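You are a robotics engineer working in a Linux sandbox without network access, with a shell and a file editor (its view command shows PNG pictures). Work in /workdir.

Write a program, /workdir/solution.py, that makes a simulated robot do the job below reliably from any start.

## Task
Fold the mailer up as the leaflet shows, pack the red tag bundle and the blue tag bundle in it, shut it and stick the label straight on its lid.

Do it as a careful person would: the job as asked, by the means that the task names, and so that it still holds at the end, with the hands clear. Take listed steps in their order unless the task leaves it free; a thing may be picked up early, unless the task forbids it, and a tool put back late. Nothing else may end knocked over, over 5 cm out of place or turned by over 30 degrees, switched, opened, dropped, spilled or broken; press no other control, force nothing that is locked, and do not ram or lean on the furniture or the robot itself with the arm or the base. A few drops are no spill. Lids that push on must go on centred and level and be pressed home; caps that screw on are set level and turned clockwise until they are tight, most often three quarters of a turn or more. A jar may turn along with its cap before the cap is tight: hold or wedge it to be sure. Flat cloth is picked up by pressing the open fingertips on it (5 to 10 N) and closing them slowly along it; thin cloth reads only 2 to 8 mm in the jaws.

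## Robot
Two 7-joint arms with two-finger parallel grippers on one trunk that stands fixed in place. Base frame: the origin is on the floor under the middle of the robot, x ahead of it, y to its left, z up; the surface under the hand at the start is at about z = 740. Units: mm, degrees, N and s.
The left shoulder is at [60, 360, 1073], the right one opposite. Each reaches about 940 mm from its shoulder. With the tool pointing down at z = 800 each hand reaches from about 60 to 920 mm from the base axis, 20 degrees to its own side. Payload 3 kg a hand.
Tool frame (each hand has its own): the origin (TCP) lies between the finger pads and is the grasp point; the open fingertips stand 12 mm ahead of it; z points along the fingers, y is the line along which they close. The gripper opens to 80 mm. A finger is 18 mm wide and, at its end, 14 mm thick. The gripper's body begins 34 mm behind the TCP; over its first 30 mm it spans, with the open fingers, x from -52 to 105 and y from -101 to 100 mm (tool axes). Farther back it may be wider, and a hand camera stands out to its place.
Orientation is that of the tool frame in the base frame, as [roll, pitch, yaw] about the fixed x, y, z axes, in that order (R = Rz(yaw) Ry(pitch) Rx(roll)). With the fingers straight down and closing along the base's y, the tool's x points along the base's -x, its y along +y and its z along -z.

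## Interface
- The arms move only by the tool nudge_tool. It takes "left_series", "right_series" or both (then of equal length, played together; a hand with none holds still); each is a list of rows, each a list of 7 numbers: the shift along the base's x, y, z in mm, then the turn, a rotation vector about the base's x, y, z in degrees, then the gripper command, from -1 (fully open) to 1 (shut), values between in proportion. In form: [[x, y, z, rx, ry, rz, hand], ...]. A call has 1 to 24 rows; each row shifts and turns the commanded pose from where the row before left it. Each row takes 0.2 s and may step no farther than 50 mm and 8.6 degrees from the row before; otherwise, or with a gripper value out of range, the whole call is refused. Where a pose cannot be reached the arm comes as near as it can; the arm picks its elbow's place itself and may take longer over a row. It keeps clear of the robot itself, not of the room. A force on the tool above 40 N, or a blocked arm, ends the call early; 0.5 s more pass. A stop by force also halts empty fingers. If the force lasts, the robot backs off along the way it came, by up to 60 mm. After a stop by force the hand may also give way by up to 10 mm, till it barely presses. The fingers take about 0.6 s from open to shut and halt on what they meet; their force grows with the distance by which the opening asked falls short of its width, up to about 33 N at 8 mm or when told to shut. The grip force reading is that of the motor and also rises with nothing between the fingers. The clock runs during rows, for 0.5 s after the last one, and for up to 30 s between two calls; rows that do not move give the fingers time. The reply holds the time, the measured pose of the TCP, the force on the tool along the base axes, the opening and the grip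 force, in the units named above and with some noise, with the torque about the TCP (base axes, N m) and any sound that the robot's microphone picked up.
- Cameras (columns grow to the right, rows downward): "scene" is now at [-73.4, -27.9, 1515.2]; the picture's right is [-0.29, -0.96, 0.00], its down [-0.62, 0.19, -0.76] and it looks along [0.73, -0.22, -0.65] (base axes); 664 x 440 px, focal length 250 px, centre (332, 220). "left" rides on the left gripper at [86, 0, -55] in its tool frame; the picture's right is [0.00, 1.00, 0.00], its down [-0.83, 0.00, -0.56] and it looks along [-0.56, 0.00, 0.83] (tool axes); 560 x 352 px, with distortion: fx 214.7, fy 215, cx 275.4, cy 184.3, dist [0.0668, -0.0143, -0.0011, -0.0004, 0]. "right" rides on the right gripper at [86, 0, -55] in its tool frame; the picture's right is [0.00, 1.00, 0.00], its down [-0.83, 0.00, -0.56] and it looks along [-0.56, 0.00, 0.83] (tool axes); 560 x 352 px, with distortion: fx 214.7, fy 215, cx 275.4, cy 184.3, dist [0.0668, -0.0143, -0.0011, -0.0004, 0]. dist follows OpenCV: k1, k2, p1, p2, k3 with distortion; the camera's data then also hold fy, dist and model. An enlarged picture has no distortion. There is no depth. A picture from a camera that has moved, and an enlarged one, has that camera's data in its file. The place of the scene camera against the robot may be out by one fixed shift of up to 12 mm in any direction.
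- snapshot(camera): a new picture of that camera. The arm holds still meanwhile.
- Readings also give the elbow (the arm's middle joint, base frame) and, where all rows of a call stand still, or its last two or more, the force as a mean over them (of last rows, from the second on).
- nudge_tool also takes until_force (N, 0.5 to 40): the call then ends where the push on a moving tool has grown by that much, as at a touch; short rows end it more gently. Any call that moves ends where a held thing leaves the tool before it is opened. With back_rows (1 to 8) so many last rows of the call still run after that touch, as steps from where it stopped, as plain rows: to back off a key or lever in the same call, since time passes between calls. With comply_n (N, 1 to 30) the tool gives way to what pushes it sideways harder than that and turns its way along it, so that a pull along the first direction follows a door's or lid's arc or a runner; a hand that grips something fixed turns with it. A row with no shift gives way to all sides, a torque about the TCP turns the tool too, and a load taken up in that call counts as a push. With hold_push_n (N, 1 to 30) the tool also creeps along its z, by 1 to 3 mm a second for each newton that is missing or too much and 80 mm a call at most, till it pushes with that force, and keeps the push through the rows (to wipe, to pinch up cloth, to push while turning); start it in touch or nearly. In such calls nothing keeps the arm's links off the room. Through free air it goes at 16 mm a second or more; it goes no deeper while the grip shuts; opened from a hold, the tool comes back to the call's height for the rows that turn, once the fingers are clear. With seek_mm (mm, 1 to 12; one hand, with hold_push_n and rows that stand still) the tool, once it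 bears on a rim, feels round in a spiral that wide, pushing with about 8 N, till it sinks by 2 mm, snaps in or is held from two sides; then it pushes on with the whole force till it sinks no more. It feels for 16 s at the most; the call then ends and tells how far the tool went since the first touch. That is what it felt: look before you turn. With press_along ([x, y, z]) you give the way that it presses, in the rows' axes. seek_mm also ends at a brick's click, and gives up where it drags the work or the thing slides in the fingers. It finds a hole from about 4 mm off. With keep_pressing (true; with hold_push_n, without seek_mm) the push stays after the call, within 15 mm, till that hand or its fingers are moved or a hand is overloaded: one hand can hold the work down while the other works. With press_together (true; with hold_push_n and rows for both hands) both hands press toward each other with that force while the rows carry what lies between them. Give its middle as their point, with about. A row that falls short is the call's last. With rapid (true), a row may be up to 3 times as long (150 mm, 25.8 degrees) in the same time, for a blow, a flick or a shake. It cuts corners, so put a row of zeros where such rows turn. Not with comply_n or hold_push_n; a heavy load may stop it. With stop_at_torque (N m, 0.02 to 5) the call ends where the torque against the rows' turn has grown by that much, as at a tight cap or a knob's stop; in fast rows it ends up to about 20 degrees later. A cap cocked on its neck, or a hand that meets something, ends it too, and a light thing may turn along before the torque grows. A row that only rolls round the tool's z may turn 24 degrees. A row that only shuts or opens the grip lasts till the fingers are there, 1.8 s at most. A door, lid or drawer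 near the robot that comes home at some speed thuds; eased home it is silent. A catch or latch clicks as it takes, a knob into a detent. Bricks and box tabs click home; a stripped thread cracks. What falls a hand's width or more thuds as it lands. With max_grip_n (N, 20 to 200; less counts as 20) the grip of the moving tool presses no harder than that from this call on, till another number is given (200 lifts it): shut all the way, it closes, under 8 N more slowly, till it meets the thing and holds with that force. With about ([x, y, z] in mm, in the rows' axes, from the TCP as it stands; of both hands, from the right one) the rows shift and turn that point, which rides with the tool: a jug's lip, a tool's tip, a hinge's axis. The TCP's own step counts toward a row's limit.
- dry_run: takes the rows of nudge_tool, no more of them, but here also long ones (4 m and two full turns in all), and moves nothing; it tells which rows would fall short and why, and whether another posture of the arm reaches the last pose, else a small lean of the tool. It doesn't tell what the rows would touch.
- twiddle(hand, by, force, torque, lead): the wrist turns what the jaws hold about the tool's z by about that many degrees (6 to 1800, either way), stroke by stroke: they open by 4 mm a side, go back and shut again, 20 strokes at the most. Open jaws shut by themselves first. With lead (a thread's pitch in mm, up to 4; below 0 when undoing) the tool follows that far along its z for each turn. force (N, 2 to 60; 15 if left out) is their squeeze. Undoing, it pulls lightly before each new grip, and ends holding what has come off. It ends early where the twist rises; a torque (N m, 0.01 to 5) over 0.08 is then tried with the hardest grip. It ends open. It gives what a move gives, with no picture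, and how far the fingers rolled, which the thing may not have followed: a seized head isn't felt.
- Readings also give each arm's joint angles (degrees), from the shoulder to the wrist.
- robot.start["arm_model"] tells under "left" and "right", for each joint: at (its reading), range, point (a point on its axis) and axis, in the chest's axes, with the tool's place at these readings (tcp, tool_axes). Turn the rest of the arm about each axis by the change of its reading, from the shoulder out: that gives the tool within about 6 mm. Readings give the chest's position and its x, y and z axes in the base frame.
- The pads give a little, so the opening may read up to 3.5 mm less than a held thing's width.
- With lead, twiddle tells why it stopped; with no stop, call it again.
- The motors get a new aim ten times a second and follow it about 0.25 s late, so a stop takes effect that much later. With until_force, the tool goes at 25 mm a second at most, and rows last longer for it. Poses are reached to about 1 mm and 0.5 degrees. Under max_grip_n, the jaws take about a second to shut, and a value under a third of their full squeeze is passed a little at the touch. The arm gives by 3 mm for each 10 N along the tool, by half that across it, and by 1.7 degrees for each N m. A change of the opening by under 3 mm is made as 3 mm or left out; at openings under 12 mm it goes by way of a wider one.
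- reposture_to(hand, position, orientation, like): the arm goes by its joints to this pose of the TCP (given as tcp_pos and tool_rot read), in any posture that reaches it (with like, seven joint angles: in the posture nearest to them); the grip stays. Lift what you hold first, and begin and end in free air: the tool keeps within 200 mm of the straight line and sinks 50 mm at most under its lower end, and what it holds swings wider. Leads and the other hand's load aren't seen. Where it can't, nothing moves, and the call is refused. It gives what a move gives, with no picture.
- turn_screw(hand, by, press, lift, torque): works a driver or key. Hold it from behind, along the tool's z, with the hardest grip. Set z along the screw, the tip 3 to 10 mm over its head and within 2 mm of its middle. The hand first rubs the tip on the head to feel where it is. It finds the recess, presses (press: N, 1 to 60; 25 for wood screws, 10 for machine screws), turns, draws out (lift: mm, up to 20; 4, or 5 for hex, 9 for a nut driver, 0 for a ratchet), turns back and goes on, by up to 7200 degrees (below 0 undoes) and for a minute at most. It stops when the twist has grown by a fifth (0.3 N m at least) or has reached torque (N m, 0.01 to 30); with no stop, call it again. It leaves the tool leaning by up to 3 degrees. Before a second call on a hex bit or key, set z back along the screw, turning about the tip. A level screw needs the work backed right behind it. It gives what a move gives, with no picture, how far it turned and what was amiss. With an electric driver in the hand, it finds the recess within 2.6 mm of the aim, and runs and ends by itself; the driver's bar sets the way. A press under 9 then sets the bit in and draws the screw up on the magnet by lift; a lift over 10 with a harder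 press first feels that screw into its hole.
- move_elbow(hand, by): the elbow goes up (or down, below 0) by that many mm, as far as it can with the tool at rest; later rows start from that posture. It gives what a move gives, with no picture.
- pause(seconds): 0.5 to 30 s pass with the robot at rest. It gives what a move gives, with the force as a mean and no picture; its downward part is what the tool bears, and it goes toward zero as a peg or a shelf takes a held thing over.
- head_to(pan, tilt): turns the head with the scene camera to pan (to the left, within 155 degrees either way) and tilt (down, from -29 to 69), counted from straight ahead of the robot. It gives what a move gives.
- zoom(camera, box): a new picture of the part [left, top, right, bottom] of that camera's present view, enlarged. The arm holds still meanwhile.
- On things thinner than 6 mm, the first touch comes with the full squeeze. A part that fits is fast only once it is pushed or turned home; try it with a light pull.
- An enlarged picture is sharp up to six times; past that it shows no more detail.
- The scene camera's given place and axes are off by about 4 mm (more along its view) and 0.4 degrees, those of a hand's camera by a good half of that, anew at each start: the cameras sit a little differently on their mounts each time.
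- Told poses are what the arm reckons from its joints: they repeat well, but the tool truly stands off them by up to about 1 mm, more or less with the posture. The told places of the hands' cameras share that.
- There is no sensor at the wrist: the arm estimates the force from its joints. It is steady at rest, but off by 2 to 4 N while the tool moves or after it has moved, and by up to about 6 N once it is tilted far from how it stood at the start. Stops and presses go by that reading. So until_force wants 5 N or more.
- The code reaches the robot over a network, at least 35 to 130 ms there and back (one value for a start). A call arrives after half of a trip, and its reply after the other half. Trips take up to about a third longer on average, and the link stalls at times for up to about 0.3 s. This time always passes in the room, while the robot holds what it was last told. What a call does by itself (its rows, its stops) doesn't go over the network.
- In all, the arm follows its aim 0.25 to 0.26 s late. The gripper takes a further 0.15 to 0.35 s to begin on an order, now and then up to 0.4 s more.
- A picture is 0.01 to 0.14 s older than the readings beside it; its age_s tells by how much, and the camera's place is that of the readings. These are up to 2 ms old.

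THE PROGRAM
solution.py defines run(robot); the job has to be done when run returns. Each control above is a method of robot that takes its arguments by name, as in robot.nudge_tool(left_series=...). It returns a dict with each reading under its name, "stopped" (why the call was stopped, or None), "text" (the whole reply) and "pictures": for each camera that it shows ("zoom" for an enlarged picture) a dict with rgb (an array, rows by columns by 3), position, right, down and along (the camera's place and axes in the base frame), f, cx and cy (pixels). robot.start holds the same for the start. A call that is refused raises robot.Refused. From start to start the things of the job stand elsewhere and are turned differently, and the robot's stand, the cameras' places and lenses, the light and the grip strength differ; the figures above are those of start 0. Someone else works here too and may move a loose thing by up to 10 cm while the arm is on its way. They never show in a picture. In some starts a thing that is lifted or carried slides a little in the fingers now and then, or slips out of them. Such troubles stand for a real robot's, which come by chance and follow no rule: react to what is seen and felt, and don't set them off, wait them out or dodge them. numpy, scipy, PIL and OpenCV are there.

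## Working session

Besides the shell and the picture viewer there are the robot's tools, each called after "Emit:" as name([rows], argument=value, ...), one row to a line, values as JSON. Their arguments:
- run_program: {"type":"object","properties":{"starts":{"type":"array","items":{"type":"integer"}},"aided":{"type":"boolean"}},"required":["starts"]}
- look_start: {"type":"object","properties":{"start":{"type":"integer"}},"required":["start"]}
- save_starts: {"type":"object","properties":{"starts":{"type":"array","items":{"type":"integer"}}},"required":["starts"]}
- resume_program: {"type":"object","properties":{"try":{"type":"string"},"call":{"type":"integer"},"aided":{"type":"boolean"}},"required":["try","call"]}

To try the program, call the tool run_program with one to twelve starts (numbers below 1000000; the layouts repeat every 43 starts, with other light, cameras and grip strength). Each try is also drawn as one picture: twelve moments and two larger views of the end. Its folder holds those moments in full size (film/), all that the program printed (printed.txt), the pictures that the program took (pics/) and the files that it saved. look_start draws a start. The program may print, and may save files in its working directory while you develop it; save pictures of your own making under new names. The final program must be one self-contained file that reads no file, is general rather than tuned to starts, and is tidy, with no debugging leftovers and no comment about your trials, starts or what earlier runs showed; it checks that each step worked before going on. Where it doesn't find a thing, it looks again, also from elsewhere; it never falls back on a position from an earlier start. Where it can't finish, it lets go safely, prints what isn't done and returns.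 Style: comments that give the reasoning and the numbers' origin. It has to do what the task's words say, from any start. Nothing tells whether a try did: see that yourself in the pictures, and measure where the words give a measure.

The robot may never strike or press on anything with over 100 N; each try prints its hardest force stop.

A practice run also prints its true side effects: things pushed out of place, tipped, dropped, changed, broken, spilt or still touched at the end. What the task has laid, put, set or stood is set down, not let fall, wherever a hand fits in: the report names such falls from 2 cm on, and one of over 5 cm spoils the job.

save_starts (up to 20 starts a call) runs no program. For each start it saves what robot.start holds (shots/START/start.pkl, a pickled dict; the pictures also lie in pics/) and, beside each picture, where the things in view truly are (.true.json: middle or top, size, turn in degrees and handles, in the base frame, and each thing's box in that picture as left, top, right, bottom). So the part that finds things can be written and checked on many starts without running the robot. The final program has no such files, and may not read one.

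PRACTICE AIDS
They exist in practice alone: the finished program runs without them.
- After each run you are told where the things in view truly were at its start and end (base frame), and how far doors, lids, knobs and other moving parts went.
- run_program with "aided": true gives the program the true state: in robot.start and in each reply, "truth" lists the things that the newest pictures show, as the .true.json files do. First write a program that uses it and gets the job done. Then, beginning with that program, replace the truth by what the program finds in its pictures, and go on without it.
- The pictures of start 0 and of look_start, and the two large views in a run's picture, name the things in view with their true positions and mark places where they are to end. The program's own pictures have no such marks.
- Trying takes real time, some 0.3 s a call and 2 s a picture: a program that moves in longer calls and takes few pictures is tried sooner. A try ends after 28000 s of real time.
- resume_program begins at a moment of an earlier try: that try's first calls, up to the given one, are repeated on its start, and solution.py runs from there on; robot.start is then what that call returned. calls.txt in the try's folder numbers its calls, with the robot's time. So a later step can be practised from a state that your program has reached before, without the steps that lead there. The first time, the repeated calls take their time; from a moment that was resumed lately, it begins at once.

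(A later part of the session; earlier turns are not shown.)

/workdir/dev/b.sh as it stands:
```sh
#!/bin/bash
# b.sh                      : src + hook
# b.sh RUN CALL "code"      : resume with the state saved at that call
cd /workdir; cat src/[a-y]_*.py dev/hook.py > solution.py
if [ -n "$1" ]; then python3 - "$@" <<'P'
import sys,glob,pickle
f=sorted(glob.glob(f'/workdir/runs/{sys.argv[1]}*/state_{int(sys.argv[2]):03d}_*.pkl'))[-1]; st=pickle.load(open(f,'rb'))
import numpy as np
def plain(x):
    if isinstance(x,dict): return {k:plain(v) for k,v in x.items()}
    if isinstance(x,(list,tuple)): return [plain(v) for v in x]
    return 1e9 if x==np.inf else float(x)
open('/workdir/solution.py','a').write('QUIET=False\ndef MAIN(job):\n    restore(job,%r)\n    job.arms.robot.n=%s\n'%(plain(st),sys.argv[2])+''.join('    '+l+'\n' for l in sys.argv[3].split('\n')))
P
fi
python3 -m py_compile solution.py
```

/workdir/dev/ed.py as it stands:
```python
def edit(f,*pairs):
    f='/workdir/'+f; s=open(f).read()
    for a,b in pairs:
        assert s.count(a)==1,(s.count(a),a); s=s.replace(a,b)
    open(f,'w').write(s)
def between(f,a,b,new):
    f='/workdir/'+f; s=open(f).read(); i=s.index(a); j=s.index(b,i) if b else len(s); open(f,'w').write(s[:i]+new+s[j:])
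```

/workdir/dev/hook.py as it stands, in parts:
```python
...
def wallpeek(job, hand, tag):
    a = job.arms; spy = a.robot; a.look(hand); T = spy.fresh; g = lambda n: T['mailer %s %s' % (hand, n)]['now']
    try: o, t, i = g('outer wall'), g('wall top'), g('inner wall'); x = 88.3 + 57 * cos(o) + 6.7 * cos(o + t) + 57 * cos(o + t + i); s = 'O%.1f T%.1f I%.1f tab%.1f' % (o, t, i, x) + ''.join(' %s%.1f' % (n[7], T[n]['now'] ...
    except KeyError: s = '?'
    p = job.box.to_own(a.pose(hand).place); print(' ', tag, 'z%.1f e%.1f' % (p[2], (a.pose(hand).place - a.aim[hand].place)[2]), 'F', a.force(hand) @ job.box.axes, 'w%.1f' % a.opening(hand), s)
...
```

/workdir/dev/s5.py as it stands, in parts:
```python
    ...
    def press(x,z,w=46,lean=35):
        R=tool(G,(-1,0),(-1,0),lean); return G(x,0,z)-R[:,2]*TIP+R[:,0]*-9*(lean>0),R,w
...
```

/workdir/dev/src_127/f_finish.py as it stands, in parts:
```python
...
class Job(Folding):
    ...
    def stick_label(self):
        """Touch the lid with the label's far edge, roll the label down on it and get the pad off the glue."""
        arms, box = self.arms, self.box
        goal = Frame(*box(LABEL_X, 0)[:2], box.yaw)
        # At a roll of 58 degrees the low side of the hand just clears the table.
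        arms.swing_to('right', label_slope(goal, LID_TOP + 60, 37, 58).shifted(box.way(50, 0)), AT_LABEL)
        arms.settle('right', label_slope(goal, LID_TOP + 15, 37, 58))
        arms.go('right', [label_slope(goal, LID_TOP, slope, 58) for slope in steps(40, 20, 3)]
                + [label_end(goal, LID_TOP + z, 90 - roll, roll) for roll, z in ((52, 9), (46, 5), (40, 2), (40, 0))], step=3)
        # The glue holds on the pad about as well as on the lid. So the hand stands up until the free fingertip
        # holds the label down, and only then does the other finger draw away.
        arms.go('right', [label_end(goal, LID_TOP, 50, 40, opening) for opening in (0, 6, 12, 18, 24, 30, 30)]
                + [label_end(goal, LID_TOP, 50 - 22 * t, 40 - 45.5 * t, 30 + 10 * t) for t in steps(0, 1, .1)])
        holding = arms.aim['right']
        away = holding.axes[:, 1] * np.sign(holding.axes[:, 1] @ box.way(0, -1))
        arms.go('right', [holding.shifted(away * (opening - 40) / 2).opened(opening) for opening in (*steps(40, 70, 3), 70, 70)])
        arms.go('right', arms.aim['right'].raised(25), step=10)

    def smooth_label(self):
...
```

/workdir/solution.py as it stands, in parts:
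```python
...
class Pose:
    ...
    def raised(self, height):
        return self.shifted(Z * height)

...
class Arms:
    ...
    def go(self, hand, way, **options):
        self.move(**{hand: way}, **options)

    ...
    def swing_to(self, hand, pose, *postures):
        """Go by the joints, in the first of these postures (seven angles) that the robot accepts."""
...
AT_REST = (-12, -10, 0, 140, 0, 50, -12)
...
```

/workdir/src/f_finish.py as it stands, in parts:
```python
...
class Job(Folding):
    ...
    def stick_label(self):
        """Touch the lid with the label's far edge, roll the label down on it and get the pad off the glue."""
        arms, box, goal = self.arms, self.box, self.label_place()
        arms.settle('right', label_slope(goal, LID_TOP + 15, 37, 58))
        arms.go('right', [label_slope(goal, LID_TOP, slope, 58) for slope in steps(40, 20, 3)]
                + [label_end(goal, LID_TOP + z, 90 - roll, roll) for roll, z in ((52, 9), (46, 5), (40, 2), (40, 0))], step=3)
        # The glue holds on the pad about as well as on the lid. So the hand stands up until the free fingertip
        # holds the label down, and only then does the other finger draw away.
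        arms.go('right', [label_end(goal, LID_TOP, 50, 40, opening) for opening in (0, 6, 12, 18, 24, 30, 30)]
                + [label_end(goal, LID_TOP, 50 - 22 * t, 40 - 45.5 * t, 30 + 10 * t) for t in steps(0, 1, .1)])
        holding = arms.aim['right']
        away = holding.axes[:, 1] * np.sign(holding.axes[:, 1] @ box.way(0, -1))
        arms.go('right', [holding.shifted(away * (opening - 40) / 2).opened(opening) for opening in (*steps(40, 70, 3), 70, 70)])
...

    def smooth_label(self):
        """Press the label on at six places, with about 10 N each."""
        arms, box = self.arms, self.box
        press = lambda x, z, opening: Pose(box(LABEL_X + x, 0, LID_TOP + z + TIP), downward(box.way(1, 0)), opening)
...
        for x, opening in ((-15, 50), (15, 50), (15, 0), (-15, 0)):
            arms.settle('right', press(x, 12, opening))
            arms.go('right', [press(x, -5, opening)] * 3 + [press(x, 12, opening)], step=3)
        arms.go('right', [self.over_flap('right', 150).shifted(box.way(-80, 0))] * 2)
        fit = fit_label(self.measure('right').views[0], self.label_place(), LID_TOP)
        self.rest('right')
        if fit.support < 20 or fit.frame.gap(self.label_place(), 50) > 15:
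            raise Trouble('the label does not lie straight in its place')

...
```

Emit:
resume_program(try="runs/149_start8", call=311, aided=true)

```text
start 8: the program ran to its end; ended at 745 s after 39 calls; force stops 1, the hardest at 47 N; side effects: none; picture: runs/150_start8/film.png
truly, at the start (base frame, mm): mailer middle [511.0, -70.0, 741.0], turned -59.0 degrees; red tag bundle middle [380.0, 292.0, 748.0], turned 126.0 degrees; mailer inside top [514.0, -68.0, 743.0], turned -59.0 degrees; blue tag bundle middle [573.0, 160.0, 748.0], turned -167.0 degrees; label middle [498.0, -342.0, 815.0], turned -102.0 degrees; mailer right front ear middle [497.0, -204.0, 741.0], turned to -0.0 degrees (shut 90.0, open 0.0); mailer right outer wall middle [571.0, -170.0, 741.0], turned to -0.0 degrees (shut 90.0, open 0.0); label feeder middle [538.0, -351.0, 777.0], turned -102.0 degrees; mailer right wall top middle [587.0, -197.0, 741.0], turned to 0.0 degrees (shut 90.0, open 0.0); mailer front wall middle [440.0, -112.0, 741.0], turned to 0.0 degrees (shut 90.0, open 0.0); mailer right inner wall middle [603.0, -224.0, 741.0], turned to 0.0 degrees (shut 90.0, open 0.0); mailer left lid wing middle [601.0, 98.0, 741.0], turned to 0.0 degrees (shut 90.0, open 0.0); mailer right back ear middle [636.0, -121.0, 741.0], turned to 0.0 degrees (shut 90.0, open 0.0); mailer left back ear middle [525.0, 65.0, 741.0], turned to 0.0 degrees (shut 90.0, open 0.0); mailer back wall middle [582.0, -27.0, 741.0], turned to -0.0 degrees (shut 90.0, open 0.0); mailer left inner wall middle [418.0, 85.0, 741.0], turned to 0.0 degrees (shut 90.0, open 0.0)
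truly, at the end (base frame, mm): mailer middle [404.0, 27.0, 741.0], turned -40.0 degrees; red tag bundle middle [574.0, -47.0, 748.0], turned 142.0 degrees; mailer inside top [407.0, 30.0, 743.0], turned -40.0 degrees; blue tag bundle middle [591.0, -12.0, 748.0], turned 141.0 degrees; label middle [491.0, -117.0, 791.0], turned -108.0 degrees; mailer right front ear middle [452.0, -63.0, 773.0], turned to 66.6 degrees (shut 90.0, open 0.0); mailer right inner wall middle [531.0, -78.0, 788.0], turned to 10.5 degrees (shut 90.0, open 0.0); mailer right wall top middle [515.0, -65.0, 765.0], turned to 16.8 degrees (shut 90.0, open 0.0); mailer right outer wall middle [493.0, -46.0, 752.0], turned to 21.6 degrees (shut 90.0, open 0.0); mailer front wall middle [365.0, -20.0, 769.0], turned to 75.8 degrees (shut 90.0, open 0.0); label feeder middle [538.0, -351.0, 777.0], turned -102.0 degrees; mailer right lid wing middle [528.0, 23.0, 828.0], turned to -7.8 degrees (shut 90.0, open 0.0); mailer tuck flap middle [430.0, 59.0, 896.0], turned to -5.1 degrees (shut 90.0, open 0.0); mailer right back ear middle [519.0, 12.0, 774.0], turned to 55.9 degrees (shut 90.0, open 0.0); mailer lid middle [451.0, 84.0, 826.0], turned to 75.8 degrees (shut 90.0, open 0.0); head plate middle [490.0, 497.0, 758.0], turned 0.0 degrees
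truly, parts that move: mailer right front ear turns from 90 (shut) to 0 (open) degrees: -0 at the start, -73.1 to 149.3 on the way, 66.6 at the end; mailer right outer wall turns from 90 (shut) to 0 (open) degrees: -0 at the start, -5 to 85.1 on the way, 21.6 at the end; mailer right wall top turns from 90 (shut) to 0 (open) degrees: 0 at the start, -2.1 to 47.9 on the way, 16.8 at the end; mailer front wall turns from 90 (shut) to 0 (open) degrees: 0 at the start, 0 to 161.3 on the way, 75.8 at the end; mailer right inner wall turns from 90 (shut) to 0 (open) degrees: 0 at the start, -1.7 to 29.2 on the way, 10.5 at the end; mailer left lid wing turns from 90 (shut) to 0 (open) degrees: 0 at the start, 0 to 13.6 on the way, 1.5 at the end; mailer right back ear turns from 90 (shut) to 0 (open) degrees: 0 at the start, -7.2 to 132 on the way, 55.9 at the end; mailer left back ear turns from 90 (shut) to 0 (open) degrees: 0 at the start, -1.2 to 0 on the way, -0 at the end
asure l err 28.9,-136.2,85.0 n48 b0.02  | BW=43 FW=78 LFE=-31 L=105 RBE=60 RFE=67 RIW=13 RLW=-11 ROW=20 RWT=20 TF=-6
  E r 328 nudge [ 263. -259. 1308.] [ 12.  32.  42. 122. -76.  88.  51.] [485. -74. 875.]
  329 measure l err -19.5,-136.6,83.7 n73 b0.00  | BW=43 FW=78 LFE=-31 L=105 RBE=60 RFE=67 RIW=13 RLW=-10 ROW=20 RWT=20 TF=-5
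  E r 330 repos [ 263. -259. 1308.] [ 12.  32.  42. 122. -76.  88.  50.] [485. -74. 876.]
330 bring_label
  E r 331 nudge [ 251. -266. 1321.] [ 11.  29.  42. 129. -73.  86.  54.] [ 454. -100.  867.]
  E r 332 nudge [ 275. -290. 1309.] [  3.  32.  45. 129. -69.  73.  46.] [448. -95. 822.]
  E r 333 nudge [ 310. -382. 1281.] [-21.  41.  55. 124. -42.  62.   4.] [ 460. -102.  812.]
  E r 334 nudge [ 308. -378. 1284.] [-20.  40.  56. 125. -42.  62.   6.] [447. -94. 812.]
  E r 335 nudge [ 296. -383. 1297.] [-23.  38.  59. 126. -40.  64.   4.] [447. -95. 838.]
335 stick_label
  E r 336 nudge [ 284. -405. 1307.] [-29.  35.  56. 134. -53.  37.  10.] [483. -99. 823.]
  E r 337 nudge [ 286. -410. 1304.] [-30.  36.  57. 134. -53.  38.   9.] [ 484. -100.  823.]
  E r 338 nudge [ 269. -418. 1317.] [-34.  32.  58. 139. -53.  35.   8.] [ 469. -126.  823.]
  E r 339 nudge [ 268. -417. 1319.] [-34.  32.  58. 139. -52.  34.   8.] [ 468. -126.  824.]
  E r 340 nudge [ 268. -417. 1319.] [-34.  32.  58. 139. -52.  34.   8.] [ 468. -126.  824.]
  E r 341 nudge [ 269. -419. 1317.] [-35.  32.  58. 139. -53.  35.   8.] [ 468. -126.  823.]
  E r 342 nudge [ 285. -409. 1305.] [-30.  35.  57. 134. -52.  37.   9.] [ 484. -100.  824.]
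  E r 343 nudge [ 284. -407. 1306.] [-29.  35.  56. 134. -52.  37.   9.] [ 484. -100.  824.]
   !344 ['stopped in row 4 (right hand): the arm was blocked; the commanded pose is now the measured one']
  E r 344 nudge [ 186. -443. 1363.] [-66.  23.  88. 150. -42.  36.  -2.] [ 436. -168.  884.]
  E r 345 move_ [ 147. -360. 1388.] [-70.   7.  95. 152. -14.  28. -22.] [ 436. -170.  884.]
  E r 346 nudge [ 146. -386. 1387.] [-80.  10. 102. 153. -20.  31. -18.] [ 434. -183.  890.]
TROUBLE 347 the mailer is not as it should be by now [('go_on', 1719), ('smooth_label', 1588), ('measure', 774)]
left [-471.5 -311.   290.6] [-0.7  0.2  0.2] 55.9 [-18. -18.   3. 145.   1.  54. -16.]
right [102.    1.5 149.9] [-0.4  2.6 -1.2] 55.7 [-80.  10. 102. 153. -20.  31. -18.]
FW=76 L=76 RBE=56 RFE=67 RIW=10 RLW=-8 ROW=22 RWT=17 TF=-5
FW=76 L=76 RBE=56 RFE=67 RIW=10 RLW=-8 ROW=22 RWT=17 TF=-5
FW=76 L=76 RBE=56 RFE=67 RIW=10 RLW=-8 ROW=22 RWT=17 TF=-5
```

```bash
cd /workdir; python3 - <<'E'
import sys; sys.path.insert(0,'dev')
from ed import *
edit('src/f_finish.py',("""        arms.go('right', arms.aim['right'].raised(25), step=10)
""","""        arms.go('right', [arms.aim['right'].raised(z) for z in (10, 25, 55, 85)])
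"""),
("""        for x, opening in ((-15, 50), (15, 50), (15, 0), (-15, 0)):
""","""        arms.swing_to('right', press(0, 85, 50), AT_REST)       # the elbow comes in from the wall
        for x, opening in ((-15, 50), (15, 50), (15, 0), (-15, 0)):
"""))
E
dev/b.sh; tail -5 solution.py
```

```text
def tip_test(job, hand='right', degs=(0, 1, 2, 4, 6.5)):
    arms, box, s, other = job.arms, job.box, SIDE[hand], OTHER[hand]; held = arms.aim[other]; spy = arms.robot
    for deg in degs:
        arms.go(other, [held.raised(.5).turned(box(-211 * s, 0), box.way(0, -s), deg)] * 2); r = arms.reply; arms.look(hand); T = spy.fresh
        print(deg, 'g%.1f w%.1f' % (r[other + '_gripper_force'], r[other + '_gripper_width']), 'F', arms.force(other) @ box.axes, 'T', (np.array(r[other + '_torque']) @ box.axes * 100).round(), box.to_own(np.array(T['mailer']['centre'])), box.to_own(np.array(T['mailer %s inner wall' % hand]['centre'])))
```

Emit:
run_program(starts=[33,8,41,18], aided=true)

```text
start 33: the program ran to its end; ended at 343 s after 191 calls; force stops 3, the hardest at 40 N; side effects: order box flap is still touched; order box right roll is still touched; picture: runs/151_start33/film.png
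truly, at the start (base frame, mm): mailer middle [642.0, 30.0, 741.0], turned 157.0 degrees; red tag bundle middle [541.0, 202.0, 748.0], turned -155.0 degrees; mailer inside top [641.0, 26.0, 743.0], turned 157.0 degrees; blue tag bundle middle [670.0, 255.0, 748.0], turned 73.0 degrees; label middle [650.0, -345.0, 815.0], turned -120.0 degrees; label feeder middle [685.0, -365.0, 777.0], turned -120.0 degrees; head plate middle [590.0, 497.0, 758.0], turned 0.0 degrees; mailer tuck flap middle [547.0, -191.0, 741.0], turned to -0.0 degrees (shut 90.0, open 0.0); mailer left lid wing middle [667.0, -160.0, 741.0], turned to 0.0 degrees (shut 90.0, open 0.0); mailer lid middle [578.0, -120.0, 741.0], turned to -0.0 degrees (shut 90.0, open 0.0); plate rest middle [590.0, 536.0, 746.0], turned -90.0 degrees; mailer right front ear middle [575.0, 147.0, 741.0], turned to -0.0 degrees (shut 90.0, open 0.0); stripper plate middle [590.0, 575.0, 756.0], turned 0.0 degrees; mailer left back ear middle [710.0, -88.0, 741.0], turned to 0.0 degrees (shut 90.0, open 0.0); mailer back wall middle [610.0, -46.0, 741.0], turned to -0.0 degrees (shut 90.0, open 0.0); mailer right lid wing middle [488.0, -82.0, 741.0], turned to 0.0 degrees (shut 90.0, open 0.0)
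truly, at the end (base frame, mm): mailer middle [588.0, 87.0, 742.0], turned -62.0 degrees; red tag bundle middle [445.0, 491.0, 748.0], turned 90.0 degrees; mailer inside top [591.0, 89.0, 743.0], turned -62.0 degrees; blue tag bundle middle [444.0, 380.0, 748.0], turned 90.0 degrees; label middle [650.0, -345.0, 815.0], turned -120.0 degrees; mailer right outer wall middle [629.0, 9.0, 770.0], turned to 89.8 degrees (shut 90.0, open 0.0); mailer right inner wall middle [626.0, 16.0, 773.0], turned to 109.0 degrees (shut 90.0, open 0.0); mailer right front ear middle [599.0, -3.0, 770.0], turned to 89.5 degrees (shut 90.0, open 0.0); mailer right wall top middle [628.0, 12.0, 800.0], turned to 69.6 degrees (shut 90.0, open 0.0); mailer right back ear middle [655.0, 27.0, 769.0], turned to 89.5 degrees (shut 90.0, open 0.0); mailer tuck flap middle [632.0, 111.0, 928.0], turned to -1.6 degrees (shut 90.0, open 0.0); mailer front wall middle [538.0, 61.0, 770.0], turned to 85.9 degrees (shut 90.0, open 0.0); mailer left lid wing middle [589.0, 199.0, 852.0], turned to 0.1 degrees (shut 90.0, open 0.0); mailer lid middle [635.0, 112.0, 851.0], turned to 4.3 degrees (shut 90.0, open 0.0); mailer right lid wing middle [681.0, 26.0, 852.0], turned to -1.3 degrees (shut 90.0, open 0.0); mailer back wall middle [636.0, 113.0, 770.0], turned to 88.6 degrees (shut 90.0, open 0.0)
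truly, parts that move: mailer tuck flap turns from 90 (shut) to 0 (open) degrees: -0 at the start, -16.4 to 8.4 on the way, -1.6 at the end; mailer left lid wing turns from 90 (shut) to 0 (open) degrees: 0 at the start, 0 to 0.1 on the way, 0.1 at the end; mailer lid turns from 90 (shut) to 0 (open) degrees: -0 at the start, -1 to 15.3 on the way, 4.3 at the end; mailer right front ear turns from 90 (shut) to 0 (open) degrees: -0 at the start, -61.9 to 149.5 on the way, 89.5 at the end; mailer left back ear turns from 90 (shut) to 0 (open) degrees: 0 at the start, -1.3 to 0 on the way, -1.1 at the end; mailer back wall turns from 90 (shut) to 0 (open) degrees: -0 at the start, -0 to 89 on the way, 88.6 at the end; mailer right lid wing turns from 90 (shut) to 0 (open) degrees: 0 at the start, -1.3 to 0.2 on the way, -1.3 at the end; mailer left outer wall turns from 90 (shut) to 0 (open) degrees: -0 at the start, -0 to 0.4 on the way, 0 at the end
   !16 ['stopped in row 17 (left hand): the held thing left the tool; the commanded pose is now the measured one']
   !186 ['stopped in row 9 (right hand): the force on the tool passed its limit at 40 N (the readings are from after the stop); th']
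   !187 ['stopped in row 4 (right hand): the force on the tool passed its limit at 40 N (the readings are from after the stop); th']
   !188 ['stopped in row 11 (right hand): the force on the tool passed its limit at 40 N (the readings are from after the stop); t']
TROUBLE 188 the right hand stopped: stopped in row 11 (right hand): the force on the tool passed its limit at 40 N (the readings are from after the stop); the commanded pose is now the measured one [('roll_side', 1298)]
left [-50.1  49.  203. ] [-1.7  1.5  0.6] 2.6 [ 26.  11.  -6. 130.  43.  25. -79.]
right [84.6 -6.5 28.5] [0.5 0.5 3.1] 13.5 [ 25.  47.   9.  97. -10.  36.  12.]

start 8: the program ran to its end; ended at 711 s after 326 calls; force stops 0; side effects: none; picture: runs/151_start8/film.png
truly, at the start (base frame, mm): mailer middle [511.0, -70.0, 741.0], turned -59.0 degrees; red tag bundle middle [380.0, 292.0, 748.0], turned 126.0 degrees; mailer inside top [514.0, -68.0, 743.0], turned -59.0 degrees; blue tag bundle middle [573.0, 160.0, 748.0], turned -167.0 degrees; label middle [498.0, -342.0, 815.0], turned -102.0 degrees; mailer right front ear middle [497.0, -204.0, 741.0], turned to -0.0 degrees (shut 90.0, open 0.0); mailer right outer wall middle [571.0, -170.0, 741.0], turned to -0.0 degrees (shut 90.0, open 0.0); label feeder middle [538.0, -351.0, 777.0], turned -102.0 degrees; mailer right wall top middle [587.0, -197.0, 741.0], turned to 0.0 degrees (shut 90.0, open 0.0); mailer front wall middle [440.0, -112.0, 741.0], turned to 0.0 degrees (shut 90.0, open 0.0); mailer right inner wall middle [603.0, -224.0, 741.0], turned to 0.0 degrees (shut 90.0, open 0.0); mailer left lid wing middle [601.0, 98.0, 741.0], turned to 0.0 degrees (shut 90.0, open 0.0); mailer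 right back ear middle [636.0, -121.0, 741.0], turned to 0.0 degrees (shut 90.0, open 0.0); mailer left back ear middle [525.0, 65.0, 741.0], turned to 0.0 degrees (shut 90.0, open 0.0); mailer back wall middle [582.0, -27.0, 741.0], turned to -0.0 degrees (shut 90.0, open 0.0); mailer left inner wall middle [418.0, 85.0, 741.0], turned to 0.0 degrees (shut 90.0, open 0.0)
truly, at the end (base frame, mm): mailer middle [582.0, -64.0, 741.0], turned -106.0 degrees; red tag bundle middle [578.0, -94.0, 751.0], turned 163.0 degrees; mailer inside top [586.0, -65.0, 743.0], turned -106.0 degrees; blue tag bundle middle [596.0, -35.0, 751.0], turned 164.0 degrees; label middle [573.0, -83.0, 798.0], turned -106.0 degrees; label feeder middle [537.0, -350.0, 777.0], turned -102.0 degrees; head plate middle [490.0, 497.0, 758.0], turned 0.0 degrees; plate rest middle [490.0, 536.0, 746.0], turned -90.0 degrees; stripper plate middle [490.0, 575.0, 756.0], turned 0.0 degrees; stop pin middle [570.0, 670.0, 788.0], turned -90.0 degrees; mailer right wall top middle [558.0, -146.0, 799.0], turned to 87.4 degrees (shut 90.0, open 0.0); punch block middle [525.0, 670.0, 762.0], turned -90.0 degrees; mailer right outer wall middle [557.0, -149.0, 770.0], turned to 89.5 degrees (shut 90.0, open 0.0); mailer right front ear middle [529.0, -137.0, 769.0], turned to 89.5 degrees (shut 90.0, open 0.0); mailer right lid wing middle [561.0, -139.0, 775.0], turned to 88.9 degrees (shut 90.0, open 0.0); mailer right inner wall middle [559.0, -142.0, 771.0], turned to 91.9 degrees (shut 90.0, open 0.0)
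truly, parts that move: mailer right front ear turns from 90 (shut) to 0 (open) degrees: -0 at the start, -71.2 to 148.5 on the way, 89.5 at the end; mailer right outer wall turns from 90 (shut) to 0 (open) degrees: -0 at the start, -5.3 to 90.4 on the way, 89.5 at the end; mailer right wall top turns from 90 (shut) to 0 (open) degrees: 0 at the start, -1.9 to 98.5 on the way, 87.4 at the end; mailer front wall turns from 90 (shut) to 0 (open) degrees: 0 at the start, 0 to 160.8 on the way, 89.4 at the end; mailer right inner wall turns from 90 (shut) to 0 (open) degrees: 0 at the start, -1.5 to 109.1 on the way, 91.9 at the end; mailer left lid wing turns from 90 (shut) to 0 (open) degrees: 0 at the start, -1.2 to 160.4 on the way, 88.9 at the end; mailer right back ear turns from 90 (shut) to 0 (open) degrees: 0 at the start, -7.5 to 130.7 on the way, 89.5 at the end; mailer left back ear turns from 90 (shut) to 0 (open) degrees: 0 at the start, -1.2 to 130.9 on the way, 89.5 at the end
   !45 ['stopped in row 22 (right hand): the arm was blocked (hand on something outside); the commanded pose is now the measured ']
   !46 ['stopped in row 4 (left hand): the arm was blocked (hand on something outside); the commanded pose is now the measured on']
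END lid 91.5 label 21.0,-4.3,0.2 [797.0, 800.0]

start 41: the program ran to its end; ended at 767 s after 387 calls; force stops 1, the hardest at 40 N; side effects: none; picture: runs/151_start41/film.png
truly, at the start (base frame, mm): mailer middle [588.0, -147.0, 741.0], turned 139.0 degrees; red tag bundle middle [427.0, 151.0, 748.0], turned -23.0 degrees; mailer inside top [586.0, -150.0, 743.0], turned 139.0 degrees; blue tag bundle middle [625.0, 184.0, 748.0], turned -13.0 degrees; label middle [595.0, -363.0, 815.0], turned -110.0 degrees; mailer lid middle [481.0, -271.0, 741.0], turned to -0.0 degrees (shut 90.0, open 0.0); mailer back wall middle [534.0, -210.0, 741.0], turned to -0.0 degrees (shut 90.0, open 0.0); mailer right lid wing middle [407.0, -207.0, 741.0], turned to 0.0 degrees (shut 90.0, open 0.0); mailer tuck flap middle [430.0, -329.0, 741.0], turned to -0.0 degrees (shut 90.0, open 0.0); mailer right back ear middle [453.0, -137.0, 741.0], turned to 0.0 degrees (shut 90.0, open 0.0); mailer left lid wing middle [554.0, -335.0, 741.0], turned to 0.0 degrees (shut 90.0, open 0.0); mailer left back ear middle [617.0, -280.0, 741.0], turned to 0.0 degrees (shut 90.0, open 0.0); label feeder middle [633.0, -377.0, 777.0], turned -110.0 degrees; mailer right outer wall middle [500.0, -71.0, 741.0], turned to -0.0 degrees (shut 90.0, open 0.0); mailer right wall top middle [476.0, -50.0, 741.0], turned to 0.0 degrees (shut 90.0, open 0.0); mailer left outer wall middle [676.0, -224.0, 741.0], turned to -0.0 degrees (shut 90.0, open 0.0)
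truly, at the end (base frame, mm): mailer middle [602.0, -58.0, 741.0], turned -114.0 degrees; red tag bundle middle [594.0, -87.0, 751.0], turned -24.0 degrees; mailer inside top [606.0, -59.0, 743.0], turned -114.0 degrees; blue tag bundle middle [617.0, -32.0, 751.0], turned -21.0 degrees; label middle [594.0, -78.0, 798.0], turned -114.0 degrees; head plate middle [540.0, 497.0, 758.0], turned 0.0 degrees; plate rest middle [540.0, 536.0, 746.0], turned -90.0 degrees; stripper plate middle [540.0, 575.0, 756.0], turned 0.0 degrees; label feeder middle [633.0, -377.0, 777.0], turned -110.0 degrees; hole punch middle [485.0, 670.0, 770.0], turned -90.0 degrees; mailer right wall top middle [568.0, -136.0, 798.0], turned to 90.6 degrees (shut 90.0, open 0.0); stop pin middle [620.0, 670.0, 788.0], turned -90.0 degrees; punch block middle [575.0, 670.0, 762.0], turned -90.0 degrees; mailer right outer wall middle [566.0, -139.0, 770.0], turned to 89.5 degrees (shut 90.0, open 0.0); mailer right lid wing middle [572.0, -129.0, 775.0], turned to 88.9 degrees (shut 90.0, open 0.0); mailer right inner wall middle [569.0, -132.0, 770.0], turned to 88.7 degrees (shut 90.0, open 0.0)
truly, parts that move: mailer lid turns from 90 (shut) to 0 (open) degrees: -0 at the start, -46.2 to 91.5 on the way, 91.5 at the end; mailer back wall turns from 90 (shut) to 0 (open) degrees: -0 at the start, -0 to 91.3 on the way, 91 at the end; mailer right lid wing turns from 90 (shut) to 0 (open) degrees: 0 at the start, -1.4 to 155.2 on the way, 88.9 at the end; mailer tuck flap turns from 90 (shut) to 0 (open) degrees: -0 at the start, -15.5 to 121.3 on the way, 88 at the end; mailer right back ear turns from 90 (shut) to 0 (open) degrees: 0 at the start, -9.5 to 128.8 on the way, 89.5 at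 the end; mailer left lid wing turns from 90 (shut) to 0 (open) degrees: 0 at the start, -1.4 to 158.2 on the way, 88.9 at the end; mailer left back ear turns from 90 (shut) to 0 (open) degrees: 0 at the start, -1.1 to 136.4 on the way, 89.5 at the end; mailer right outer wall turns from 90 (shut) to 0 (open) degrees: -0 at the start, -5 to 90.4 on the way, 89.5 at the end
   !93 ['stopped in row 5 (right hand): the force on the tool passed its limit at 40 N (the readings are from after the stop); th']
   !243 ['stopped in row 6 (left hand): the held thing left the tool; the commanded pose is now the measured one']
   !294 ['stopped in row 11 (left hand): the held thing left the tool; the commanded pose is now the measured one']
END lid 91.5 label 21.9,-0.2,-0.2 [796.0, 800.0]

start 18: the program ran to its end; ended at 698 s after 322 calls; force stops 1, the hardest at 40 N; side effects: none; picture: runs/151_start18/film.png
truly, at the start (base frame, mm): mailer middle [502.0, -82.0, 741.0], turned -65.0 degrees; red tag bundle middle [694.0, 129.0, 748.0], turned -178.0 degrees; mailer inside top [505.0, -80.0, 743.0], turned -65.0 degrees; blue tag bundle middle [525.0, 309.0, 748.0], turned -39.0 degrees; label middle [539.0, -425.0, 815.0], turned -73.0 degrees; label feeder middle [578.0, -413.0, 777.0], turned -73.0 degrees; mailer right inner wall middle [577.0, -246.0, 741.0], turned to 0.0 degrees (shut 90.0, open 0.0); mailer right wall top middle [564.0, -217.0, 741.0], turned to 0.0 degrees (shut 90.0, open 0.0); mailer right outer wall middle [551.0, -188.0, 741.0], turned to -0.0 degrees (shut 90.0, open 0.0); mailer right front ear middle [473.0, -214.0, 741.0], turned to -0.0 degrees (shut 90.0, open 0.0); mailer right back ear middle [621.0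, -147.0, 741.0], turned to 0.0 degrees (shut 90.0, open 0.0); mailer left inner wall middle [427.0, 82.0, 741.0], turned to 0.0 degrees (shut 90.0, open 0.0); mailer left wall top middle [440.0, 53.0, 741.0], turned to 0.0 degrees (shut 90.0, open 0.0); mailer left back ear middle [530.0, 51.0, 741.0], turned to 0.0 degrees (shut 90.0, open 0.0); mailer front wall middle [427.0, -116.0, 741.0], turned to 0.0 degrees (shut 90.0, open 0.0); mailer left lid wing middle [610.0, 75.0, 741.0], turned to 0.0 degrees (shut 90.0, open 0.0)
truly, at the end (base frame, mm): mailer middle [578.0, -62.0, 741.0], turned -109.0 degrees; red tag bundle middle [572.0, -90.0, 751.0], turned 162.0 degrees; mailer inside top [582.0, -63.0, 743.0], turned -109.0 degrees; blue tag bundle middle [591.0, -33.0, 751.0], turned -17.0 degrees; label middle [570.0, -82.0, 798.0], turned -109.0 degrees; label feeder middle [578.0, -413.0, 777.0], turned -73.0 degrees; head plate middle [590.0, 497.0, 758.0], turned 0.0 degrees; plate rest middle [590.0, 536.0, 746.0], turned -90.0 degrees; stripper plate middle [590.0, 575.0, 756.0], turned 0.0 degrees; mailer right wall top middle [551.0, -143.0, 799.0], turned to 88.1 degrees (shut 90.0, open 0.0); mailer right outer wall middle [550.0, -146.0, 770.0], turned to 89.5 degrees (shut 90.0, open 0.0); mailer right lid wing middle [554.0, -135.0, 775.0], turned to 88.9 degrees (shut 90.0, open 0.0); mailer right front ear middle [522.0, -133.0, 769.0], turned to 89.5 degrees (shut 90.0, open 0.0); mailer right inner wall middle [552.0, -139.0, 771.0], turned to 91.2 degrees (shut 90.0, open 0.0); mailer right back ear middle [579.0, -152.0, 768.0], turned to 89.5 degrees (shut 90.0, open 0.0); punch block middle [625.0, 670.0, 762.0], turned -90.0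 degrees
truly, parts that move: mailer right inner wall turns from 90 (shut) to 0 (open) degrees: 0 at the start, -2.1 to 110.2 on the way, 91.2 at the end; mailer right wall top turns from 90 (shut) to 0 (open) degrees: 0 at the start, -2.6 to 98 on the way, 88.1 at the end; mailer right outer wall turns from 90 (shut) to 0 (open) degrees: -0 at the start, -5.8 to 90.4 on the way, 89.5 at the end; mailer right front ear turns from 90 (shut) to 0 (open) degrees: -0 at the start, -70.1 to 150.9 on the way, 89.5 at the end; mailer right back ear turns from 90 (shut) to 0 (open) degrees: 0 at the start, -7.4 to 131.5 on the way, 89.5 at the end; mailer left inner wall turns from 90 (shut) to 0 (open) degrees: 0 at the start, -2.4 to 99.9 on the way, 89.7 at the end; mailer left wall top turns from 90 (shut) to 0 (open) degrees: 0 at the start, -2.8 to 99.4 on the way, 89.5 at the end; mailer left back ear turns from 90 (shut) to 0 (open) degrees: 0 at the start, -1.2 to 130 on the way, 89.5 at the end
   !147 ['stopped in row 12 (right hand): the force on the tool passed its limit at 40 N (the readings are from after the stop); t']
END lid 91.5 label 21.8,-2.2,-0.5 [796.0, 800.0]
```

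```bash
cd /workdir; for s in 33 8 41 18; do echo "== $s"; grep -E 'lift_flap|renew|raise_side|roll_side|ears|!|elbow|find_label|RO~|LO~|put_back|carry' runs/151_start$s/log.txt | cut -c1-118; done
```

```text
== 33
   !16 ['stopped in row 17 (left hand): the held thing left the tool; the commanded pose is now the measured one']
149 renew_hold l
167 ears r [ 0.3 -1.8  0.3]
174 lift_flap r
  176 measure r err -0.4,-2.5,0.6 n210 b0.00 RO~44 | BW=87 L=5 RBE=83 RFE=83 ROW=42
176 raise_side r [-0.1 -3.1  0.5]
   !186 ['stopped in row 9 (right hand): the force on the tool passed its limit at 40 N (the readings are from after t
   !187 ['stopped in row 4 (right hand): the force on the tool passed its limit at 40 N (the readings are from after t
   !188 ['stopped in row 11 (right hand): the force on the tool passed its limit at 40 N (the readings are from after 
TROUBLE 188 the right hand stopped: stopped in row 11 (right hand): the force on the tool passed its limit at 40 N (th
== 8
   !45 ['stopped in row 22 (right hand): the arm was blocked (hand on something outside); the commanded pose is now th
   !46 ['stopped in row 4 (left hand): the arm was blocked (hand on something outside); the commanded pose is now the 
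108 renew_hold l
126 ears r [1.3 0.9 0.8]
133 lift_flap r
  135 measure r err 0.7,-0.0,0.4 n210 b0.00 RO~44 | BW=88 L=5 RBE=84 RFE=84 ROW=43
135 raise_side r [ 1.7 -2.   0.3]
   !145 ['heard: click, click']
146 roll_side r
161 put_back
182 ears l [ 0.6 -0.4  0.7]
189 lift_flap l
  191 measure l err 1.2,0.6,-0.1 n104 b0.00 LO~45 | BW=89 LOW=44 L=3 RBE=90 RIW=92 RWT=88
191 raise_side l [ 0.6 -2.1  0.5]
   !199 ['heard: click, click']
200 roll_side l
228 put_back
277 put_back
  297 find_label -0.0,0.1,-0.7
== 41
   !93 ['stopped in row 5 (right hand): the force on the tool passed its limit at 40 N (the readings are from after th
155 renew_hold l
173 ears r [ 1.8  4.5 -0.7]
180 lift_flap r
  182 measure r err -3.5,1.5,-0.2 n219 b0.00 RO~43 | BW=88 L=3 RBE=84 RFE=79 ROW=41
182 raise_side r [ 1.3  0.9 -0.8]
   !190 ['heard: click, click']
191 roll_side r
206 put_back
227 ears l [-2.9 -1.2  0.6]
234 lift_flap l
  236 measure l err -2.0,0.9,-0.0 n128 b0.01 LO~47 | BW=89 LOW=46 RBE=90 RIW=88 RWT=91
236 raise_side l [-1.6 -0.6  0.7]
   !243 ['stopped in row 6 (left hand): the held thing left the tool; the commanded pose is now the measured one']
   !244 ['heard: click, click']
246 roll_side l
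274 put_back
   !294 ['stopped in row 11 (left hand): the held thing left the tool; the commanded pose is now the measured one']
338 put_back
  358 find_label -1.1,-0.8,-0.0
== 18
106 renew_hold l
124 ears r [0.8 2.8 0.5]
131 lift_flap r
  133 measure r err 1.5,1.3,0.5 n158 b0.00 RO~44 | BW=87 L=5 RBE=82 RFE=83 ROW=42
133 raise_side r [0.  2.1 0.4]
   !147 ['stopped in row 12 (right hand): the force on the tool passed its limit at 40 N (the readings are from after 
   !148 ['heard: click, click']
149 roll_side r
176 ears l [-2.4  3.4  1. ]
183 lift_flap l
  185 measure l err -0.2,1.6,-0.2 n155 b0.00 LO~46 | BW=89 LOW=44 LWT=3 L=3 RBE=90 RIW=91 RWT=88
185 raise_side l [-1.1 -0.   0.9]
   !193 ['heard: click, click']
194 roll_side l
222 put_back
273 put_back
  293 find_label 0.8,0.7,-0.7
```

```bash
cd /workdir; cat >> dev/hook.py <<'E'
def trace_wall(job, hand, first=4):
    f = job.arms.move; n = [0]
    def w(*a, **k):
        try: f(*a, **k)
        finally:
            n[0] += 1
            if n[0] >= first: wallpeek(job, hand, n[0])
    job.arms.move = w
E
dev/b.sh 151_start33 176 "trace_wall(job,'right')
job.roll_side('right')"
```

```text
(no output)
```

Emit:
resume_program(try="runs/151_start33", call=176, aided=true)

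```text
start 33: the program ran to its end; ended at 334 s after 14 calls; force stops 0; side effects: order box flap is still touched; picture: runs/152_start33/film.png
truly, at the start (base frame, mm): mailer middle [642.0, 30.0, 741.0], turned 157.0 degrees; red tag bundle middle [541.0, 202.0, 748.0], turned -155.0 degrees; mailer inside top [641.0, 26.0, 743.0], turned 157.0 degrees; blue tag bundle middle [670.0, 255.0, 748.0], turned 73.0 degrees; label middle [650.0, -345.0, 815.0], turned -120.0 degrees; label feeder middle [685.0, -365.0, 777.0], turned -120.0 degrees; head plate middle [590.0, 497.0, 758.0], turned 0.0 degrees; mailer tuck flap middle [547.0, -191.0, 741.0], turned to -0.0 degrees (shut 90.0, open 0.0); mailer left lid wing middle [667.0, -160.0, 741.0], turned to 0.0 degrees (shut 90.0, open 0.0); mailer lid middle [578.0, -120.0, 741.0], turned to -0.0 degrees (shut 90.0, open 0.0); plate rest middle [590.0, 536.0, 746.0], turned -90.0 degrees; mailer right front ear middle [575.0, 147.0, 741.0], turned to -0.0 degrees (shut 90.0, open 0.0); stripper plate middle [590.0, 575.0, 756.0], turned 0.0 degrees; mailer left back ear middle [710.0, -88.0, 741.0], turned to 0.0 degrees (shut 90.0, open 0.0); mailer back wall middle [610.0, -46.0, 741.0], turned to -0.0 degrees (shut 90.0, open 0.0); mailer right lid wing middle [488.0, -82.0, 741.0], turned to 0.0 degrees (shut 90.0, open 0.0)
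truly, at the end (base frame, mm): mailer middle [588.0, 87.0, 742.0], turned -62.0 degrees; red tag bundle middle [445.0, 491.0, 748.0], turned 90.0 degrees; mailer inside top [592.0, 89.0, 743.0], turned -62.0 degrees; blue tag bundle middle [444.0, 380.0, 748.0], turned 90.0 degrees; label middle [650.0, -345.0, 815.0], turned -120.0 degrees; mailer right inner wall middle [626.0, 15.0, 770.0], turned to 89.0 degrees (shut 90.0, open 0.0); mailer right outer wall middle [629.0, 9.0, 770.0], turned to 89.5 degrees (shut 90.0, open 0.0); mailer right wall top middle [628.0, 12.0, 799.0], turned to 90.3 degrees (shut 90.0, open 0.0); mailer right front ear middle [600.0, -3.0, 769.0], turned to 89.4 degrees (shut 90.0, open 0.0); mailer right back ear middle [655.0, 26.0, 769.0], turned to 89.5 degrees (shut 90.0, open 0.0); mailer tuck flap middle [632.0, 110.0, 928.0], turned to -1.7 degrees (shut 90.0, open 0.0); mailer front wall middle [539.0, 62.0, 770.0], turned to 88.1 degrees (shut 90.0, open 0.0); mailer left lid wing middle [589.0, 198.0, 852.0], turned to 0.1 degrees (shut 90.0, open 0.0); mailer lid middle [635.0, 112.0, 851.0], turned to 3.8 degrees (shut 90.0, open 0.0); mailer back wall middle [636.0, 113.0, 770.0], turned to 89.0 degrees (shut 90.0, open 0.0); mailer left back ear middle [586.0, 209.0, 769.0], turned to -1.1 degrees (shut 90.0, open 0.0)
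truly, parts that move: mailer tuck flap turns from 90 (shut) to 0 (open) degrees: -0 at the start, -16.4 to 8.4 on the way, -1.7 at the end; mailer left lid wing turns from 90 (shut) to 0 (open) degrees: 0 at the start, 0 to 0.1 on the way, 0.1 at the end; mailer lid turns from 90 (shut) to 0 (open) degrees: -0 at the start, -1 to 15.3 on the way, 3.8 at the end; mailer right front ear turns from 90 (shut) to 0 (open) degrees: -0 at the start, -61.9 to 149.5 on the way, 89.4 at the end; mailer left back ear turns from 90 (shut) to 0 (open) degrees: 0 at the start, -1.3 to 0 on the way, -1.1 at the end; mailer back wall turns from 90 (shut) to 0 (open) degrees: -0 at the start, -0 to 89 on the way, 89 at the end; mailer right lid wing turns from 90 (shut) to 0 (open) degrees: 0 at the start, -1.3 to 0.2 on the way, -1.3 at the end; mailer left outer wall turns from 90 (shut) to 0 (open) degrees: -0 at the start, -0 to 0.4 on the way, 0 at the end
  4 z37.2 e0.8 F [-1.3 -0.   1.7] w49.5 O90.3 T95.4 I35.8 tab38.6 b88.1 f85.0 l4.4
  5 z30.9 e0.5 F [-1.4 -0.4  1.2] w26.1 O90.1 T97.6 I60.1 tab60.0 b88.1 f85.7 l4.7
  6 z29.4 e0.4 F [-0.8 -0.8  0.9] w11.2 O89.6 T78.1 I101.0 tab80.9 b88.2 f85.8 l4.6
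   !187 ['heard: click, click']
  7 z29.4 e0.4 F [-0.3  1.   0.5] w14.9 O89.5 T90.3 I89.0 tab80.9 b88.7 f88.1 l4.1
  8 z43.6 e-0.4 F [ 0.2 -0.2 -0.3] w23.8 O89.5 T90.3 I89.0 tab80.9 b89.0 f88.1 l3.8
190 roll_side r
```

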